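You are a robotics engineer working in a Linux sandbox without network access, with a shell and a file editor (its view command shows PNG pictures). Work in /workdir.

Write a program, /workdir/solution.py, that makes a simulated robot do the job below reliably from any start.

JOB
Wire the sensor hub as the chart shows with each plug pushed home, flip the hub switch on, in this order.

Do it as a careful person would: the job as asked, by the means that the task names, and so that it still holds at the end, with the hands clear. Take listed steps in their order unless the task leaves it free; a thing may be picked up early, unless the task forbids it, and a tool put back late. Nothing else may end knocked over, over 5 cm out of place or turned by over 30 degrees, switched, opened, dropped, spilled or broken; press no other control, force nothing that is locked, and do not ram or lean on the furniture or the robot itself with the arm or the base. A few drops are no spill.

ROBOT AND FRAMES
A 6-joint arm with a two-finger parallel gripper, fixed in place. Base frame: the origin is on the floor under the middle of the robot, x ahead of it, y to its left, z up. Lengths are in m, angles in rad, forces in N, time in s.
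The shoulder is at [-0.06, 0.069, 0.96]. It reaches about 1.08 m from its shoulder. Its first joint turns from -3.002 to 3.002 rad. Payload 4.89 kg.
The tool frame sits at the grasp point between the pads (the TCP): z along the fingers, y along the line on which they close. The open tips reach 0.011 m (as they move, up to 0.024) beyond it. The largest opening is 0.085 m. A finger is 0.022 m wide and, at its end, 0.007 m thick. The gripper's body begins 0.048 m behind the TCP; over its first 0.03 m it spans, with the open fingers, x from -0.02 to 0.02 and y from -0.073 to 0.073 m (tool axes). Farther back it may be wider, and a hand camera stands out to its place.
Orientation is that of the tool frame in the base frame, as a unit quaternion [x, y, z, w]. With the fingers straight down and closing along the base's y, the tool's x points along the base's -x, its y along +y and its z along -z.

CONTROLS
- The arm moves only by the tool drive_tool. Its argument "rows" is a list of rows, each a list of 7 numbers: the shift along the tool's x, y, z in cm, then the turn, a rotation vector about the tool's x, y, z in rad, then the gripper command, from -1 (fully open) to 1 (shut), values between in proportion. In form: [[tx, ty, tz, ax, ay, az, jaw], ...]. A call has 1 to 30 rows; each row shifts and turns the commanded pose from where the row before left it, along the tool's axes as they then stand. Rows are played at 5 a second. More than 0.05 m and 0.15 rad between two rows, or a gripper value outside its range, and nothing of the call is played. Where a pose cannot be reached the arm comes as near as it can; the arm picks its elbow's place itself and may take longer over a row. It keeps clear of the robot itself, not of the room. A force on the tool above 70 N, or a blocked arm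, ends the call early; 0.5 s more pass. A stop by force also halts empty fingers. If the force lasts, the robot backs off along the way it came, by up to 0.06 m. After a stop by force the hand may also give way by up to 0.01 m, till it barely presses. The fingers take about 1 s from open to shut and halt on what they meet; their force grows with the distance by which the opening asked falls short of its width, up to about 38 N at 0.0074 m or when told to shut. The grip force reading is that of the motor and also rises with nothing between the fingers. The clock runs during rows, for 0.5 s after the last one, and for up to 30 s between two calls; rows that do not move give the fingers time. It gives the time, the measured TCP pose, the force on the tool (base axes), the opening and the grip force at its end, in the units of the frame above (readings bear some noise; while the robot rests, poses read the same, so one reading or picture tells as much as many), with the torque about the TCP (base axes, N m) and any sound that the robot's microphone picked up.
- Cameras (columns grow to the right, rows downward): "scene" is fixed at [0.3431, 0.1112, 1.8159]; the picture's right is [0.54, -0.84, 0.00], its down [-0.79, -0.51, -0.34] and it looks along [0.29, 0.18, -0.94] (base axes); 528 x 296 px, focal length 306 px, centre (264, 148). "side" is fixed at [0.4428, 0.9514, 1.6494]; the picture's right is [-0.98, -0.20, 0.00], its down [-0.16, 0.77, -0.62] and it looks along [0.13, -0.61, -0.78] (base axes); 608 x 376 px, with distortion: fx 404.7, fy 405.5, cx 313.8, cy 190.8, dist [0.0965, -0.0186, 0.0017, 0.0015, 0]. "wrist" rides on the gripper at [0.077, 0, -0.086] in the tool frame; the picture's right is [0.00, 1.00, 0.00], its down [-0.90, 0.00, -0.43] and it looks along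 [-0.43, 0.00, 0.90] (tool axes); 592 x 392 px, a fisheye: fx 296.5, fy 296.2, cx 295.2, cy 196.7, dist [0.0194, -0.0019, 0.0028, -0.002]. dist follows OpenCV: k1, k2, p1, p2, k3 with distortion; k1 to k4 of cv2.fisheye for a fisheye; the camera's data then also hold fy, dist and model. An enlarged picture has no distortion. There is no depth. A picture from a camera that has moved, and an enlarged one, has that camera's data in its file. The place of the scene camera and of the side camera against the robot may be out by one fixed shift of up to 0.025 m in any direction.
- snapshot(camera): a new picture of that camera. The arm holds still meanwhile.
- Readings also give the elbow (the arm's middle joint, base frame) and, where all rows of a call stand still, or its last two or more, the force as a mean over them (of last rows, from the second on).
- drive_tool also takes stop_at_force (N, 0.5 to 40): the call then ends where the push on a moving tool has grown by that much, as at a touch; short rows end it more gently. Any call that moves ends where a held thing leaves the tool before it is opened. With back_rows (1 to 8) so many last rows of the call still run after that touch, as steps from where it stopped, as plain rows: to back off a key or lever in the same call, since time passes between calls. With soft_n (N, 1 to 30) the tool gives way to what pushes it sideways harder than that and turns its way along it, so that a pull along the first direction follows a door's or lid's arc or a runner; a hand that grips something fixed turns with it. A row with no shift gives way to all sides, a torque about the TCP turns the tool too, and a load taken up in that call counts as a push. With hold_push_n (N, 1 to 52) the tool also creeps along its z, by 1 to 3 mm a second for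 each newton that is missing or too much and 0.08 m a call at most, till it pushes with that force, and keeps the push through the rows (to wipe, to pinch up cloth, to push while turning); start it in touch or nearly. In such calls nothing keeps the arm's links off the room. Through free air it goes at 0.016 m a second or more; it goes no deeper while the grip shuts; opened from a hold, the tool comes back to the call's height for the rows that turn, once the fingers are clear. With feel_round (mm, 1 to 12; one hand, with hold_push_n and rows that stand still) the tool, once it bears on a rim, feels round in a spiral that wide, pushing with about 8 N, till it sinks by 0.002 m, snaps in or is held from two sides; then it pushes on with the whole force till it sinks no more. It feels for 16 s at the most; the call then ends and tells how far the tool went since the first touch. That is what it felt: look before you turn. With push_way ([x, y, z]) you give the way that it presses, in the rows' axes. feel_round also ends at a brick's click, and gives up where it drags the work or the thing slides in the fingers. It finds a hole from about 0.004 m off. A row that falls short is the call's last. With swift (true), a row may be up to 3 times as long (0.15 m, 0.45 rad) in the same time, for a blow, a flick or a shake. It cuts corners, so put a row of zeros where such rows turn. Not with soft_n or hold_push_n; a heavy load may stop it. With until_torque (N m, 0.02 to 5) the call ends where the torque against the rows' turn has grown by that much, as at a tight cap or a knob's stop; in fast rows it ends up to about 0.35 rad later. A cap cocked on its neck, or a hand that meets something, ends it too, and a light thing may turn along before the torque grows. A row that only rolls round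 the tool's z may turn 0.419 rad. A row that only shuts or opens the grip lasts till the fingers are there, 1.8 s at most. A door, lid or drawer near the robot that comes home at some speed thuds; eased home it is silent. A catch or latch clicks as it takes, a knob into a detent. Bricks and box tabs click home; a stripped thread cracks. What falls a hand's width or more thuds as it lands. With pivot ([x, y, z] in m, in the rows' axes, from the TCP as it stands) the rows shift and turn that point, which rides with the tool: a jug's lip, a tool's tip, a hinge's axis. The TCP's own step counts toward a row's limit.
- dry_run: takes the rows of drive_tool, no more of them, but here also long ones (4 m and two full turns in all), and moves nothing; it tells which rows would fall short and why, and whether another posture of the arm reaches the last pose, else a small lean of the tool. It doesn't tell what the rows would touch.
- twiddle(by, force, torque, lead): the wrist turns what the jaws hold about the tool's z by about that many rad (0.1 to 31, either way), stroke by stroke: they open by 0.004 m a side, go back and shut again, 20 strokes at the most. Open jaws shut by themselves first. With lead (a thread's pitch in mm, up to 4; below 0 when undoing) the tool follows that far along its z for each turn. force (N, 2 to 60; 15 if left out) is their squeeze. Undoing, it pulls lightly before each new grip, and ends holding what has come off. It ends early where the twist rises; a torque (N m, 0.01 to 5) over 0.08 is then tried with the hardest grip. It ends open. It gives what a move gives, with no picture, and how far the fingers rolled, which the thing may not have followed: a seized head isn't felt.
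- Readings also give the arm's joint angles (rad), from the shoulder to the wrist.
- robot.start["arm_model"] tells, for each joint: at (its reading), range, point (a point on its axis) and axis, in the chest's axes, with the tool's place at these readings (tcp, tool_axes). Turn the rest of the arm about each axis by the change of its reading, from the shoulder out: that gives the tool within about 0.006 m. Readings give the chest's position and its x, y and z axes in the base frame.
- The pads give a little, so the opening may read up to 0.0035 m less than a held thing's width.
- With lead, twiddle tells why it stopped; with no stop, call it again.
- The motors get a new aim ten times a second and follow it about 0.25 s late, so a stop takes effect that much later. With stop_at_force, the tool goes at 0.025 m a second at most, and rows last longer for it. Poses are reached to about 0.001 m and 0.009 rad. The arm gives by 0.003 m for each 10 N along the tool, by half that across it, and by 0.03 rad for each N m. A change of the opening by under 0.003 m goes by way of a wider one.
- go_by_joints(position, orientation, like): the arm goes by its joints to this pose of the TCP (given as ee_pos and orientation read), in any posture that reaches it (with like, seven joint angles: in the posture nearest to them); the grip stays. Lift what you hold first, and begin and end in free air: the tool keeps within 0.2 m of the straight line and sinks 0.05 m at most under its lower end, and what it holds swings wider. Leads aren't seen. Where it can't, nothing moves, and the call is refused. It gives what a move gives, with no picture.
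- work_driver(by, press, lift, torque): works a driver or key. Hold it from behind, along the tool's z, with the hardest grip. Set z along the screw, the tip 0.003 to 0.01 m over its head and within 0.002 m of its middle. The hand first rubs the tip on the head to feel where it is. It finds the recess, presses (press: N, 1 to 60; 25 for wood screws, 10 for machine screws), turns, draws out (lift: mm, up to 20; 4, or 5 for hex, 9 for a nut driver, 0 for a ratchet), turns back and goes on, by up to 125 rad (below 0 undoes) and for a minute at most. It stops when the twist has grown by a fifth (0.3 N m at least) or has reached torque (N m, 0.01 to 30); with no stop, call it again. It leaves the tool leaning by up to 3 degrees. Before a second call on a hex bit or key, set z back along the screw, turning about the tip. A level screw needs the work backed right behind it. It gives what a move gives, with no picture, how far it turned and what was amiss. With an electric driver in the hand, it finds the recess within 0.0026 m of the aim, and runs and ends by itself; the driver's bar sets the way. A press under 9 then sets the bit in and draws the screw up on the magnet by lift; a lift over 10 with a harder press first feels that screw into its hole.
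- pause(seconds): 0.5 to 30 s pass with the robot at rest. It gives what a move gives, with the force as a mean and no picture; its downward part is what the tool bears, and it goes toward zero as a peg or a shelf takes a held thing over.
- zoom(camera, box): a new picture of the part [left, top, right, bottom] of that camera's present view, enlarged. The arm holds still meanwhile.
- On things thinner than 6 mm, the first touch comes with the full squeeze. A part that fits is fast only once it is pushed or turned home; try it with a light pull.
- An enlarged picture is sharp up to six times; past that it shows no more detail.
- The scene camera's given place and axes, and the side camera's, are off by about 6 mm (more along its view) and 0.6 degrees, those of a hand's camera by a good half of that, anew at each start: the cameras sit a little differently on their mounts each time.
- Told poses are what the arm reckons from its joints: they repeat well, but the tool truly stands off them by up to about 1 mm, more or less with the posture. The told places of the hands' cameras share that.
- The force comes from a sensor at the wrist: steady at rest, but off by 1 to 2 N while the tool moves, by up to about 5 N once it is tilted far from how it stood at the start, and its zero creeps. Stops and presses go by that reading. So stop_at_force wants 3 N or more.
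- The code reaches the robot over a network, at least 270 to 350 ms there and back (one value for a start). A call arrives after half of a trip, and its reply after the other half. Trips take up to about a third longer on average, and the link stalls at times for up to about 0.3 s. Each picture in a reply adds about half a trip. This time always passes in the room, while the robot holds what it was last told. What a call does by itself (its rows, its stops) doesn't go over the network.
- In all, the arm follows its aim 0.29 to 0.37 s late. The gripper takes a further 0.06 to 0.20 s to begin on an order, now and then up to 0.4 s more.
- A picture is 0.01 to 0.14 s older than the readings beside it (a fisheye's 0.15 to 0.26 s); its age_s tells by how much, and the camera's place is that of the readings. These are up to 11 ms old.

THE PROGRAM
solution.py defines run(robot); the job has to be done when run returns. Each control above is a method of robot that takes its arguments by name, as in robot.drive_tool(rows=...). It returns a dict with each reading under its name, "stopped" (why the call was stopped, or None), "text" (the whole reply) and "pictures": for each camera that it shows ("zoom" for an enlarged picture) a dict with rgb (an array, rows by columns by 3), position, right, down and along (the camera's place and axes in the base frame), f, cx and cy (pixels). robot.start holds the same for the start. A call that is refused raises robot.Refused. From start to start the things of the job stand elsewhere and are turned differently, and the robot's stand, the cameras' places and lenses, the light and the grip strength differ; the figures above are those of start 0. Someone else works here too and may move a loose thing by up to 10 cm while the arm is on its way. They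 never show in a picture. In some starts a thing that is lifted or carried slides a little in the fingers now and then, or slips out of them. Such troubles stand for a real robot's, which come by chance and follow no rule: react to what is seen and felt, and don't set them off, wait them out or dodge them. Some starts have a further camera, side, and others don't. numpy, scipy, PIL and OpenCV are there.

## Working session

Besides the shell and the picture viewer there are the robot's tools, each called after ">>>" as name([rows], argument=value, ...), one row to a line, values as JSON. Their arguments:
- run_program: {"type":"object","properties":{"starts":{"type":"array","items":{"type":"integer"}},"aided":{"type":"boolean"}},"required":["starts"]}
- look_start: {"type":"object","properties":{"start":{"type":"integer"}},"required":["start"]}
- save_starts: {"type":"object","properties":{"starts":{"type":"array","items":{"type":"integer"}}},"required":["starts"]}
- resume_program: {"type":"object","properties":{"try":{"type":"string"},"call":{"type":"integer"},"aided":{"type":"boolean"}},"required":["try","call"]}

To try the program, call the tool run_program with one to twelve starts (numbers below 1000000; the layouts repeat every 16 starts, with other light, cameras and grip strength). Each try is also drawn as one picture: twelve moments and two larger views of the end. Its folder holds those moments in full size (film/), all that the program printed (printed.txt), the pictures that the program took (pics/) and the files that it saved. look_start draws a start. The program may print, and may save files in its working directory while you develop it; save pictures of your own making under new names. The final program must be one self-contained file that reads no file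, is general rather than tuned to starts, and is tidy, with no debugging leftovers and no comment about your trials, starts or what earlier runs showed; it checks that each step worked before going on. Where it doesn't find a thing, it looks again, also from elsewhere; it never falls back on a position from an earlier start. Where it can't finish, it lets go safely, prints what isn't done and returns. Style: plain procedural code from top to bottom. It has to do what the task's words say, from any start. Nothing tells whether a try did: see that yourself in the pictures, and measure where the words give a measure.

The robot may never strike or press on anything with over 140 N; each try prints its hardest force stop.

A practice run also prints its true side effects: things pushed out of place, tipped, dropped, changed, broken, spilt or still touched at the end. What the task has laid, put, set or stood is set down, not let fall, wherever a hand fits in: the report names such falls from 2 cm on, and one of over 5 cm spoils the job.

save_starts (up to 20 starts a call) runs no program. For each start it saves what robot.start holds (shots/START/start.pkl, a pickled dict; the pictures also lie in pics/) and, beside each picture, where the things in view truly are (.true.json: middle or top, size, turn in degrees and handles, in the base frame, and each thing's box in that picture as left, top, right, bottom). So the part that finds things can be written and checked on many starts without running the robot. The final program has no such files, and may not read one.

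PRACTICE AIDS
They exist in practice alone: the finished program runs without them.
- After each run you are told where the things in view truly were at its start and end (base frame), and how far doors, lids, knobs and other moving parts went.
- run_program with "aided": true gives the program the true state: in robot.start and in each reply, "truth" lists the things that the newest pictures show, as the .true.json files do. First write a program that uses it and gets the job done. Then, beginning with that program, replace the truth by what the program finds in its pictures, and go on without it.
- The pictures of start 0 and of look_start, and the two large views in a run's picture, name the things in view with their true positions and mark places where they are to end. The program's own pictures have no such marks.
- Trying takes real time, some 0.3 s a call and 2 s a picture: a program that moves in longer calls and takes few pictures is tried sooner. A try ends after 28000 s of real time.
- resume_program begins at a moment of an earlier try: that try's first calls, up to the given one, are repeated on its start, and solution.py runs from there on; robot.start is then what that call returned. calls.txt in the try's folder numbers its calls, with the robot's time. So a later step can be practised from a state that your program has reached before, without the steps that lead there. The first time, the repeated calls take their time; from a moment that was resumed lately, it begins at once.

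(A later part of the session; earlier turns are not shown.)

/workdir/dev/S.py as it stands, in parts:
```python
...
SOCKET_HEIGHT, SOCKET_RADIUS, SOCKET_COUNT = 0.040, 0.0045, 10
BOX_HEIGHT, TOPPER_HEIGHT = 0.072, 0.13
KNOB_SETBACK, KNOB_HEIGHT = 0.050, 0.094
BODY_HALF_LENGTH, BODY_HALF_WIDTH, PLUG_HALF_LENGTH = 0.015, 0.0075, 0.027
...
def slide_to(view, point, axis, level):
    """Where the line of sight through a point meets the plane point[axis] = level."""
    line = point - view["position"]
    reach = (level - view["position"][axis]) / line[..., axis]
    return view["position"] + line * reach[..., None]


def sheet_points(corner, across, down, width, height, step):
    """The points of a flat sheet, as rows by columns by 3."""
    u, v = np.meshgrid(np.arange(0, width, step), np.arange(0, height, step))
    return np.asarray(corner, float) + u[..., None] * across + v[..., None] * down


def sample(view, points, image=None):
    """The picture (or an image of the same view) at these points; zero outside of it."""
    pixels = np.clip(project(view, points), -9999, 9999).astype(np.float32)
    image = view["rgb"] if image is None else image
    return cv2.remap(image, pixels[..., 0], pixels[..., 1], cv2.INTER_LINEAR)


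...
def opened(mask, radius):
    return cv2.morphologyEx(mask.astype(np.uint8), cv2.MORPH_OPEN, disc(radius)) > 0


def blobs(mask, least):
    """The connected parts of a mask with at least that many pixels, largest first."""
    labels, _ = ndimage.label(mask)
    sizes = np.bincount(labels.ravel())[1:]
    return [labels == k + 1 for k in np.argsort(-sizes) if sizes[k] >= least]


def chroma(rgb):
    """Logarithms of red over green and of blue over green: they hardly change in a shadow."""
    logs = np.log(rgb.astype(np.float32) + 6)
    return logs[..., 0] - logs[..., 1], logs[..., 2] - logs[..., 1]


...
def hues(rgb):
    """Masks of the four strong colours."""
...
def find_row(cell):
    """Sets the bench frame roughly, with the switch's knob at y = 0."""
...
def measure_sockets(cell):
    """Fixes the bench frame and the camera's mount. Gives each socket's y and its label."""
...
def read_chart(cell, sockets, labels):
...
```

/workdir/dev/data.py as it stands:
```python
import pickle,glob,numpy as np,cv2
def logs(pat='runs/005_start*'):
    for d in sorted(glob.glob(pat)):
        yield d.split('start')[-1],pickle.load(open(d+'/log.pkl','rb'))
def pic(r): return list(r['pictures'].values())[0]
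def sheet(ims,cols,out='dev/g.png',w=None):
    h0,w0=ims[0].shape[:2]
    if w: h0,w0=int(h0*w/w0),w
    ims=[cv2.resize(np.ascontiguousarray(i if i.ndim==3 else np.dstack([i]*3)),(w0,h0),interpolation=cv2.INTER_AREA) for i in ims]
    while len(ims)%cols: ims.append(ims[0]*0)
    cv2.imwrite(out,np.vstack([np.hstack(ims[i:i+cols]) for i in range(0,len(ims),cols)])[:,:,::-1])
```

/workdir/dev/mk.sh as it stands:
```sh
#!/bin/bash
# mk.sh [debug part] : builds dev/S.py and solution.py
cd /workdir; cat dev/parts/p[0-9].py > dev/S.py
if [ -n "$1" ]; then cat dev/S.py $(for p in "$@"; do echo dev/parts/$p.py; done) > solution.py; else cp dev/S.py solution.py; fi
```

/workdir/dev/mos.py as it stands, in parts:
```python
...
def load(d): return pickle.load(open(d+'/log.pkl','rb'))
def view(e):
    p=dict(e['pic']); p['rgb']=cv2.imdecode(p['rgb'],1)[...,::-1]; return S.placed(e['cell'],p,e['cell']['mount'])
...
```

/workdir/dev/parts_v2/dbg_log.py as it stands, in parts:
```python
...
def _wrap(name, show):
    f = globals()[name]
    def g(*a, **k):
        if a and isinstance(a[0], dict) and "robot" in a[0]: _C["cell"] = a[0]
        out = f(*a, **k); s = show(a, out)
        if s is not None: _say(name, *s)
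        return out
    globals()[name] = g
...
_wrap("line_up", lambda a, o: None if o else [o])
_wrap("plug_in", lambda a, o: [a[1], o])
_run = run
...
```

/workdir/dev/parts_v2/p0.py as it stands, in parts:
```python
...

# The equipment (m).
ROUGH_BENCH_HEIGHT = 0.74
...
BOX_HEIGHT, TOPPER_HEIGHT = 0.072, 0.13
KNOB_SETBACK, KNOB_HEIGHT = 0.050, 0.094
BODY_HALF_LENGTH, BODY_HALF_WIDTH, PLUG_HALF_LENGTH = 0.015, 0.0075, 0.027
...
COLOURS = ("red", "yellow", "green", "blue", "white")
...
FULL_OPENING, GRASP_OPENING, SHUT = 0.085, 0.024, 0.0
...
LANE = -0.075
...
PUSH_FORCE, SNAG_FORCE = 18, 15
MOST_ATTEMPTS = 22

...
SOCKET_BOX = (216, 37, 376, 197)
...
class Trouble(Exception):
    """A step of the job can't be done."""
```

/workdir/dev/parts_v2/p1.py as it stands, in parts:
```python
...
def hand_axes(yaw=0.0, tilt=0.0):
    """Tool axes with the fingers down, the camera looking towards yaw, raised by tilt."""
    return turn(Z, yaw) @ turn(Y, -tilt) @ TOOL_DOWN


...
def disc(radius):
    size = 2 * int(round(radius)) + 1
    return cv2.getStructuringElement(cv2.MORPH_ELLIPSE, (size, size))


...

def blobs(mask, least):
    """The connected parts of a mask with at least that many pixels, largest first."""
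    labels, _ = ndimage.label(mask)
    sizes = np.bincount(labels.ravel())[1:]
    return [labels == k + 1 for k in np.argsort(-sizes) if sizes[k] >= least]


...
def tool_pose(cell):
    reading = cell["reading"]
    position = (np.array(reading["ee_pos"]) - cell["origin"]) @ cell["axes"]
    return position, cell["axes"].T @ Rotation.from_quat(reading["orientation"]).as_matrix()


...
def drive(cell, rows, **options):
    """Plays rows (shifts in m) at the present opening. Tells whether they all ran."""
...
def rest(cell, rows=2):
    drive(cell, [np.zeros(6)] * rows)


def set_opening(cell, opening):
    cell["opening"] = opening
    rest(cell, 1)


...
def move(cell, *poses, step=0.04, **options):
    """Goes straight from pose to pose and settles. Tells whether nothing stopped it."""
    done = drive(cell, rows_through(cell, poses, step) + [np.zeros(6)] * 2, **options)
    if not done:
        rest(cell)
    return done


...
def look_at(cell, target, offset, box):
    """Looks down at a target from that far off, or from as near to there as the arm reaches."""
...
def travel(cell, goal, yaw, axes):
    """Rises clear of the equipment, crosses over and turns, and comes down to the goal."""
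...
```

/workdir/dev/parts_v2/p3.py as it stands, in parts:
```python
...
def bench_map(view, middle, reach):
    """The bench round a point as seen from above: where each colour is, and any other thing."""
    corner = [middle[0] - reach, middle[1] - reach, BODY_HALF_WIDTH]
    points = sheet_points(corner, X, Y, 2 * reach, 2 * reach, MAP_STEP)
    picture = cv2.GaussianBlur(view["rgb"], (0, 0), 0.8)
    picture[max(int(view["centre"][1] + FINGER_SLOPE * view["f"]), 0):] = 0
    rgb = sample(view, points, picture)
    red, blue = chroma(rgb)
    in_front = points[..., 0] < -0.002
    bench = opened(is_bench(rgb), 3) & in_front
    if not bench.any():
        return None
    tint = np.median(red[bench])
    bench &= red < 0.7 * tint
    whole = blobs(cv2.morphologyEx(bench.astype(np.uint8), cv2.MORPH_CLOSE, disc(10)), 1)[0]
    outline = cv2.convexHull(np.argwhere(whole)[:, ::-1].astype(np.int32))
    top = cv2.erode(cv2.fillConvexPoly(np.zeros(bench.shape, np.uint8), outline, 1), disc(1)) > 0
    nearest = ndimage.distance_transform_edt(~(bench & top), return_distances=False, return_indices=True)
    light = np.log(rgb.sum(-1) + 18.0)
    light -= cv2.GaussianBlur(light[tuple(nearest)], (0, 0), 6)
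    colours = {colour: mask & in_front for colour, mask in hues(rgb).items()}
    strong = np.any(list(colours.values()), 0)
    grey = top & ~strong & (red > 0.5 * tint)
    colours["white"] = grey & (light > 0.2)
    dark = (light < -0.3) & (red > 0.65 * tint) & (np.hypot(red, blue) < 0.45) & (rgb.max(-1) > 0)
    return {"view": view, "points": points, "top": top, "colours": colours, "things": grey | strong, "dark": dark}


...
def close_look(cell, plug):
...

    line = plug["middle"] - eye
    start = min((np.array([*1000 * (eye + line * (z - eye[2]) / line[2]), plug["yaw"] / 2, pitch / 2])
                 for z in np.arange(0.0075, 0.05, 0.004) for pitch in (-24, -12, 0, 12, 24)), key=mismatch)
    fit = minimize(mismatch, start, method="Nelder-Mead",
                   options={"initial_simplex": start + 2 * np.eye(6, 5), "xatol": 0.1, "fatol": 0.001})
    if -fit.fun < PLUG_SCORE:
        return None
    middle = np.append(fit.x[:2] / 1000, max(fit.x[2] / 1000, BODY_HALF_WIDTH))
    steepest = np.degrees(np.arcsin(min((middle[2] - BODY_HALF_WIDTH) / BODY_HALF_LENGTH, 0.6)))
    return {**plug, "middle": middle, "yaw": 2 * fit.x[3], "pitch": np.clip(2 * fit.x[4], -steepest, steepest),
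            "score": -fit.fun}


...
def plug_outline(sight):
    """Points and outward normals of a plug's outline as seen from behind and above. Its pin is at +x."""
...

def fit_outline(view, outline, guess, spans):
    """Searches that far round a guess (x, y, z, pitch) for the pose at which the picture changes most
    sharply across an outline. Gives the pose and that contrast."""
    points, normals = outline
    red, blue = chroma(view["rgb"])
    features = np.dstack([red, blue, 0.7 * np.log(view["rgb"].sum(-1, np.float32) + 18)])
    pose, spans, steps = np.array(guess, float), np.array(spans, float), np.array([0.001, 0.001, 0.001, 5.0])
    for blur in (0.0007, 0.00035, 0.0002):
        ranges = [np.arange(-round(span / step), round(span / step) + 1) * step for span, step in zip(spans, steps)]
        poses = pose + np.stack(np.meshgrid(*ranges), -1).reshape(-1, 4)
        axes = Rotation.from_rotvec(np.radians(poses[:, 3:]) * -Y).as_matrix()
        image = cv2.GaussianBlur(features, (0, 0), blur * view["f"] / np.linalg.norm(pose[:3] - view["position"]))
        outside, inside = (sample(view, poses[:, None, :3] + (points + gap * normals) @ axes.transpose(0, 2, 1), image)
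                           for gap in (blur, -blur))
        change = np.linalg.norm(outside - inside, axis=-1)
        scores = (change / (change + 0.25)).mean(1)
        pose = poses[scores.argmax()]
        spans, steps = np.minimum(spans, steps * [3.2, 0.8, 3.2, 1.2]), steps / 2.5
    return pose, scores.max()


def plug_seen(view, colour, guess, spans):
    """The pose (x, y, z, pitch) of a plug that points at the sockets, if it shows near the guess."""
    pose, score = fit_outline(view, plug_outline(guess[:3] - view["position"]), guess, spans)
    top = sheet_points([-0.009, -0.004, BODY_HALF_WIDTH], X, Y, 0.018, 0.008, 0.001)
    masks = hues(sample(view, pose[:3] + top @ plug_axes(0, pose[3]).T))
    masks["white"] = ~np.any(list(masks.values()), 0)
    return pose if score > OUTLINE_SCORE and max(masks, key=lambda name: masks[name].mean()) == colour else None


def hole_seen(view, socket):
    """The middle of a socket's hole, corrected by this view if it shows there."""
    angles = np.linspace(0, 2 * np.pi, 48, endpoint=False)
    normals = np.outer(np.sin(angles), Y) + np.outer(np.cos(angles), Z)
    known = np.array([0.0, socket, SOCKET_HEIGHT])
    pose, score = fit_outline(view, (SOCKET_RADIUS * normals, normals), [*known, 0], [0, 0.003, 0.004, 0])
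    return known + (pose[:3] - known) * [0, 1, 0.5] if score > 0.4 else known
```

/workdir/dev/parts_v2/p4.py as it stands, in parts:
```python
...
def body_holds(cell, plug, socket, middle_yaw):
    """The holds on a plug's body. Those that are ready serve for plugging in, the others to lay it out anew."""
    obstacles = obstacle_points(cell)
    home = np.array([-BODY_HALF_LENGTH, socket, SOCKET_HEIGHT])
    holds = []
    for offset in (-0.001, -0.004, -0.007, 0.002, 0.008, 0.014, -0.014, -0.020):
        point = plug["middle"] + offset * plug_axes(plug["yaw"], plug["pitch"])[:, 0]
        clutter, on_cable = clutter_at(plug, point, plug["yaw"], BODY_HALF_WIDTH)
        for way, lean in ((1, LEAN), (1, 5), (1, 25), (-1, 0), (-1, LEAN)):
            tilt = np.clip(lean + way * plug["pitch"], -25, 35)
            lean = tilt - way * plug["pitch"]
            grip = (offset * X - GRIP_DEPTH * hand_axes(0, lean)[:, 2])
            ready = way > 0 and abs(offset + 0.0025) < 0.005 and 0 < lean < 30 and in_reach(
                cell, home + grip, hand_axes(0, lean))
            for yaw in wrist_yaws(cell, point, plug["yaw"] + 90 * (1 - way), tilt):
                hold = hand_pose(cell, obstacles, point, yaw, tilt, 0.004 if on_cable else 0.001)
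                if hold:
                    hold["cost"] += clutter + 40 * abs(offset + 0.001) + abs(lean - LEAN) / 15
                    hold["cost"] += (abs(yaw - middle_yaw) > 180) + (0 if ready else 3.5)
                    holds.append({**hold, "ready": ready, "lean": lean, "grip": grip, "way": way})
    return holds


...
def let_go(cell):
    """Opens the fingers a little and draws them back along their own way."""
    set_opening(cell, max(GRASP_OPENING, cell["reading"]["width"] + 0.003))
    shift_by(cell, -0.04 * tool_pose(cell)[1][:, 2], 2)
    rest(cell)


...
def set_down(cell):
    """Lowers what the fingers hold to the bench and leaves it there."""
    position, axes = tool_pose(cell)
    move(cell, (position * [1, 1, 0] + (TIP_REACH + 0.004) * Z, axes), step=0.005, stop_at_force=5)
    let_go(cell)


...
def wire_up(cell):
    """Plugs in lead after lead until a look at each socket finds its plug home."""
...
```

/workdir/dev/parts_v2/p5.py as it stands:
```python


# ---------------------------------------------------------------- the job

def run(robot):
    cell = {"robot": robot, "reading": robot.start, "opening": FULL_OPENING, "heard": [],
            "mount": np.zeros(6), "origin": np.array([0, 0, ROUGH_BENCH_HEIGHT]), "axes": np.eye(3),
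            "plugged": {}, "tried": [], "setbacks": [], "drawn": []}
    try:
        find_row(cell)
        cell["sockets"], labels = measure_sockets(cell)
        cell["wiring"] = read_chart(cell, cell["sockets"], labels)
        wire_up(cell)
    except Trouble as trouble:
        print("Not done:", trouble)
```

View /workdir/dev/g.png

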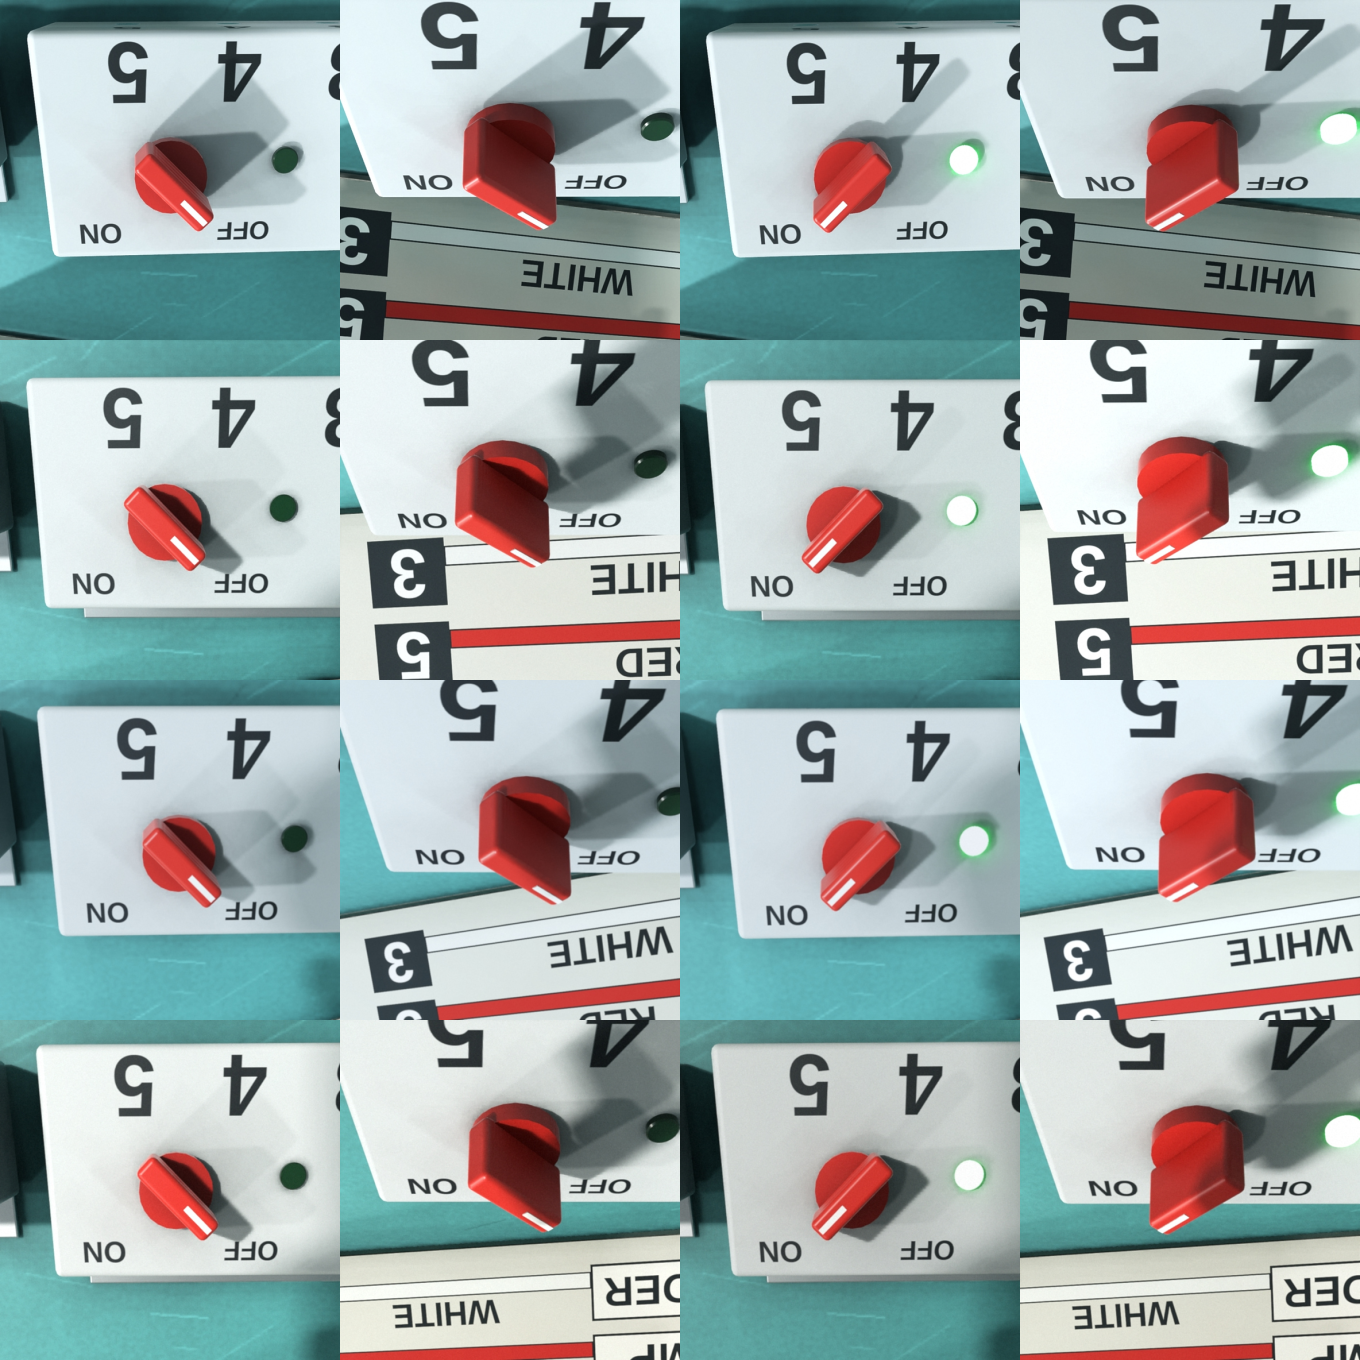

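```bash
cd /workdir; python3 - <<'E'
import re
p='dev/parts/p3.py'; s=open(p).read()
a=s.index("def fit_outline"); b=s.index("def plug_seen")
s=s[:a]+'''def fit_outline(view, outline, guess, spans):
    """Searches that far round a guess (x, y, z, pitch) for the pose at which the picture changes most
    sharply across an outline. Gives the pose and that contrast."""
    points, normals = outline
    red, blue = chroma(view["rgb"])
    features = np.dstack([red, blue, 0.7 * np.log(view["rgb"].sum(-1, np.float32) + 18)])
    scale = view["f"] / np.linalg.norm(guess[:3] - view["position"])
    spans, steps = np.array(spans, float), np.array([0.001, 0.001, 0.001, 5.0])
    candidates = [(0.0, np.array(guess, float))]
    for blur, kept in ((0.0007, 8), (0.00035, 3), (0.0002, 1)):
        ranges = [np.arange(-round(span / step), round(span / step) + 1) * step for span, step in zip(spans, steps)]
        grid = np.stack(np.meshgrid(*ranges), -1)
        image = cv2.GaussianBlur(features, (0, 0), blur * scale)
        peaks = []
        for _, pose in candidates:
            poses = (pose + grid).reshape(-1, 4)
            axes = Rotation.from_rotvec(np.radians(poses[:, 3:]) * -Y).as_matrix().transpose(0, 2, 1)
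            outside, inside = (sample(view, poses[:, None, :3] + (points + gap * normals) @ axes, image)
                               for gap in (blur, -blur))
            change = np.linalg.norm(outside - inside, axis=-1)
            scores = (change / (change + 0.25)).mean(1)
            highest = ndimage.maximum_filter(scores.reshape(grid.shape[:-1]), 5).ravel()
            peaks += [(scores[k], poses[k]) for k in np.flatnonzero(scores == highest)]
        candidates = sorted(peaks, key=lambda peak: -peak[0])[:kept]
        spans, steps = np.minimum(spans, steps * [3.2, 0.8, 3.2, 1.2]), steps / 2.5
    return candidates[0][::-1]


'''+s[b:]
s=s.replace("""pose, score = fit_outline(view, (SOCKET_RADIUS * normals, normals), [*known, 0], [0, 0.003, 0.004, 0])""","""pose, score = fit_outline(view, (SOCKET_RADIUS * normals, normals), np.append(known, 0), [0, 0.003, 0.004, 0])""")
s=s.replace("max(fit.x[2] / 1000, BODY_HALF_WIDTH))","max(fit.x[2] / 1000 - 0.0015, BODY_HALF_WIDTH))")
s+='''

def knob_seen(view):
    """The switch knob's middle and the yaw of its white mark, seen from straight above. Or None."""
    step = 0.0004
    points = sheet_points([KNOB_SETBACK - 0.05, -0.05, KNOB_HEIGHT], X, Y, 0.1, 0.1, step)
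    red = hues(sample(view, points))["red"]
    whole = ndimage.binary_fill_holes(red)
    discs, marks = blobs(opened(whole, 0.009 / step), 1500), blobs(whole & ~red, 40)
    if not discs or not marks:
        return None
    middle = slide_to(view, points[discs[0]].mean(0), 2, BOX_HEIGHT + 0.006)
    mark = slide_to(view, points[marks[0]], 2, KNOB_HEIGHT + 0.01)[:, :2]
    way = np.linalg.eigh(np.cov(mark.T))[1][:, 1]
    way *= np.sign(way @ (mark.mean(0) - middle[:2]))
    return middle, np.degrees(np.arctan2(way[1], way[0]))
'''
open(p,'w').write(s)
E
dev/mk.sh; cat > dev/t15.py <<'E'
import sys,time; sys.path.insert(0,'dev')
from mos import *
for s in (54,55,56,57):
    for e in load('runs/010_start%d'%s)[-4::2]:
        r=S.knob_seen(view(e)); t=[x for x in e['truth'] if 'switch' in x['name']][0]; c=e['cell']
        print(s,r[0].round(4),round(r[1],1),((np.array(t['centre'])-c['origin'])@c['axes']).round(4), c['sockets'][3]+.015)
E
python3 dev/t15.py; cat > dev/t16.py <<'E'
import sys,time; sys.path.insert(0,'dev')
from mos import *
np.set_printoptions(precision=1,suppress=True,linewidth=200)
def tplugs(e):
    c=e['cell']; return [(x['name'].split()[0],(np.array(x['centre'])-c['origin'])@c['axes']) for x in e['truth'] if x['name'].endswith('plug')]
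for d in sys.argv[1:]:
    L=load('runs/'+d); res=[]; t0=time.time()
    for e in L:
        if e['box']!=tuple(S.HAND_BOX): continue
        v=view(e); pos,ax=e['pose']; c,t=min(tplugs(e),key=lambda q:np.linalg.norm(q[1]-pos)); y=min(e['cell']['sockets'],key=lambda y:abs(y-pos[1]))
        g=np.array([-0.055,y,0.04,0])
        pose,sc=S.fit_outline(v,S.plug_outline(g[:3]-v['position']),g,[0.012,0.002,0.009,25])
        res.append([*((t-pose[:3])*1000),pose[3],sc*100])
    print(d,len(res),np.median(res,0),np.std(res,0),np.min(res,0),np.max(res,0),(time.time()-t0)/len(res))
E
python3 dev/t16.py 009_start5{0,1,2,3}
```

```text
54 [ 0.0507 -0.0022  0.078 ] 45.0 [ 0.051  -0.0019  0.0842] -0.002601899010796698
54 [ 0.0503 -0.0028  0.078 ] -44.0 [ 0.051  -0.0029  0.0842] -0.002601899010796698
55 [ 0.0507 -0.0005  0.078 ] 45.2 [ 0.0499 -0.0012  0.0839] -0.0002400826634259487
55 [ 0.0505 -0.0005  0.078 ] -44.4 [ 0.0499 -0.0012  0.0839] -0.0002400826634259487
009_start50 10 [ 1.2 -0.2 -0.6  1.  57.8] [0.7 0.1 0.8 3.9 4.4] [ 0.1 -0.4 -2.1 -5.8 48.7] [ 2.3  0.1  0.6  9.2 66.4] 1.927208709716797
009_start51 14 [ 2.4 -0.2 -0.2 -0.8 58.4] [0.5 0.4 0.6 5.6 2.5] [  1.6  -0.8  -1.5 -18.8  52.2] [ 3.4  0.2  0.5  6.2 63.5] 1.8729721648352486
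009_start52 12 [ 0.6  0.7  1.   0.8 58.5] [0.9 0.2 0.7 2.3 4.6] [ 0.3  0.4 -0.4 -5.8 48.7] [ 3.3  1.   2.3  2.8 64.6] 1.8910068074862163
009_start53 10 [ 0.6  0.1  0.2 -1.  59.3] [0.5 0.4 0.5 4.9 4.5] [ -0.4  -0.5  -1.  -17.   48.7] [ 1.4  0.5  0.8  0.  66.4] 1.8215949773788451Traceback (most recent call last):
  File "/workdir/dev/t15.py", line 6, in <module>
    print(s,r[0].round(4),round(r[1],1),((np.array(t['centre'])-c['origin'])@c['axes']).round(4), c['sockets'][3]+.015)
            ~^^^
TypeError: 'NoneType' object is not subscriptable
```

```bash
cd /workdir; cat > dev/t17.py <<'E'
import sys,time; sys.path.insert(0,'dev')
from mos import *
ims=[]
for s in (54,55,56,57):
    for e in load('runs/010_start%d'%s)[-4::2]:
        pts=S.sheet_points([0,-.05,.094],S.X,S.Y,.1,.1,.0004); im=S.sample(view(e),pts)
        r,b=S.chroma(im)
        ims+= [im,np.dstack([S.hues(im)['red']*255,(r>.3)*255,(r>.2)*255]).astype(np.uint8)]
sheet(ims,4)
E
python3 dev/t17.py
```

```text
(no output)
```

View /workdir/dev/g.png

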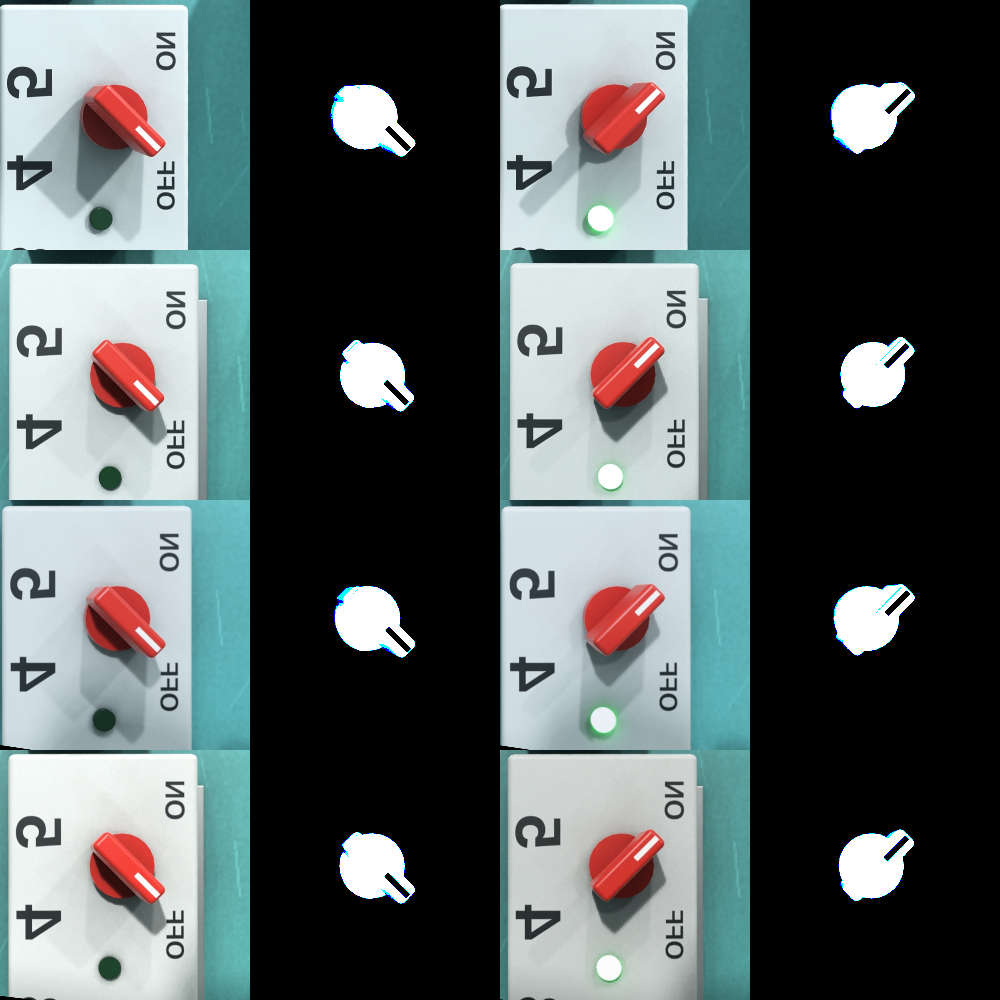

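```bash
cd /workdir; python3 - <<'E'
p='dev/parts/p3.py'; s=open(p).read()
s=s.replace('''    red = hues(sample(view, points))["red"]
    whole = ndimage.binary_fill_holes(red)
    discs, marks = blobs(opened(whole, 0.009 / step), 1500), blobs(whole & ~red, 40)
''','''    red = chroma(sample(view, points))[0] > 0.25
    whole = closed(red, 0.003 / step)
    discs, marks = blobs(opened(whole, 0.009 / step), 1500), blobs(opened(whole & ~red, 1), 60)
''')
s=s.replace("blobs(cv2.morphologyEx(bench.astype(np.uint8), cv2.MORPH_CLOSE, disc(10)), 1)[0]","blobs(closed(bench, 10), 1)[0]")
open(p,'w').write(s)
p='dev/parts/p1.py'; s=open(p).read()
s=s.replace('''def blobs(''','''def closed(mask, radius):
    return cv2.morphologyEx(mask.astype(np.uint8), cv2.MORPH_CLOSE, disc(radius)) > 0


def blobs(''')
open(p,'w').write(s)
p='dev/parts/p0.py'; s=open(p).read()
s=s.replace("KNOB_SETBACK, KNOB_HEIGHT = 0.050, 0.094","KNOB_SETBACK, KNOB_HEIGHT, KNOB_THICKNESS, KNOB_ON = 0.050, 0.094, 0.009, -45")
s=s.replace("# The equipment (m).","# The equipment (m, degrees).")
s=s.replace("MOST_ATTEMPTS = 22","MOST_ATTEMPTS = 40")
open(p,'w').write(s)
p='dev/parts/p4.py'; s=open(p).read()
s=s.replace("for offset in (-0.001, -0.004, -0.007, 0.002, 0.008, 0.014, -0.014, -0.020):","for offset in (-0.003, -0.006, 0.0, 0.004, 0.009, 0.014, -0.014, -0.020):")
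s=s.replace("abs(offset + 0.0025) < 0.005","abs(offset + 0.003) < 0.004").replace("40 * abs(offset + 0.001)","40 * abs(offset + 0.004)")
open(p,'w').write(s)
open('dev/parts/p5.py','w').write('''

# ---------------------------------------------------------------- the switch

def turn_knob(cell, middle, yaw):
    """Takes the knob by its blade and turns it to its stop at ON."""
    position, axes = middle * [1, 1, 0] + (KNOB_HEIGHT + 0.011) * Z, hand_axes(yaw)
    cell["opening"] = GRASP_OPENING
    travel(cell, position + 0.035 * Z, yaw, axes)
    if move(cell, (position, axes), step=0.005, stop_at_force=8):
        set_opening(cell, SHUT)
        rest(cell)
        if abs(cell["reading"]["width"] - KNOB_THICKNESS) < 0.003:
            drive(cell, [[0, 0, 0, 0, 0, np.radians(yaw - KNOB_ON + 1) / 28]] * 28, until_torque=0.4)
    let_go(cell)


def switch_on(cell):
    """Turns the knob until a look finds its mark at ON."""
    for aside in (0.0, 0.005, -0.005, 0.01, -0.01, 0.0):
        knob = knob_seen(look_at(cell, np.array([KNOB_SETBACK, 0.0, KNOB_HEIGHT]), [-0.01, aside, 0.2], SOCKET_BOX))
        if knob and abs(knob[1] - KNOB_ON) < 7:
            return
        if knob and abs(knob[1]) < 55:
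            turn_knob(cell, *knob)
    raise Trouble("the knob did not turn to ON")


# ---------------------------------------------------------------- the job

def withdraw(cell):
    """Sets down whatever the fingers hold and takes the hand clear of the bench."""
    if cell["opening"] == SHUT:
        position, axes = tool_pose(cell)
        if position[0] < LANE:
            set_down(cell)
        else:
            let_go(cell)
    position, axes = tool_pose(cell)
    move(cell, (np.append(position[:2], max(position[2], 0.3)), axes))


def run(robot):
    cell = {"robot": robot, "reading": robot.start, "opening": FULL_OPENING, "heard": [],
            "mount": np.zeros(6), "origin": np.array([0, 0, ROUGH_BENCH_HEIGHT]), "axes": np.eye(3),
            "plugged": {}, "tried": [], "setbacks": [], "drawn": []}
    try:
        find_row(cell)
        cell["sockets"], labels = measure_sockets(cell)
        cell["wiring"] = read_chart(cell, cell["sockets"], labels)
        wire_up(cell)
        switch_on(cell)
        print("The hub is wired as the chart shows and switched on.")
    except (Trouble, robot.Refused) as trouble:
        unwired = [colour for colour in COLOURS if list(cell["plugged"].values()).count(colour) < 2]
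        print(f"Not done, as {trouble}. Leads not plugged in: {', '.join(unwired) or 'none'}. The hub is not on.")
    withdraw(cell)
''')
p='dev/parts/dbg_log.py'; s=open(p).read()
s=s.replace('_wrap("plug_in"','_wrap("knob_seen", lambda a, o: [o])\n_wrap("plug_in"')
open(p,'w').write(s)
E
dev/mk.sh dbg_log; python3 dev/t15.py
```

```text
54 [ 0.0501 -0.0025  0.078 ] 45.1 [ 0.051  -0.0019  0.0842] -0.002601899010796698
54 [ 0.05   -0.0026  0.078 ] -45.1 [ 0.051  -0.0029  0.0842] -0.002601899010796698
55 [ 0.0505 -0.0002  0.078 ] 45.2 [ 0.0499 -0.0012  0.0839] -0.0002400826634259487
55 [ 0.0507 -0.0006  0.078 ] -44.7 [ 0.0499 -0.0012  0.0839] -0.0002400826634259487
56 [ 0.0505 -0.0019  0.078 ] 45.2 [ 0.0509 -0.0013  0.0843] -0.0021371906708238103
56 [ 0.0502 -0.002   0.078 ] -44.8 [ 0.0509 -0.0023  0.0843] -0.0021371906708238103
57 [ 0.0507 -0.0034  0.078 ] 44.9 [ 0.0509 -0.0024  0.0841] -0.0036855252828694555
57 [ 0.0504 -0.0036  0.078 ] -44.8 [ 0.0509 -0.0024  0.0841] -0.0036855252828694555
```

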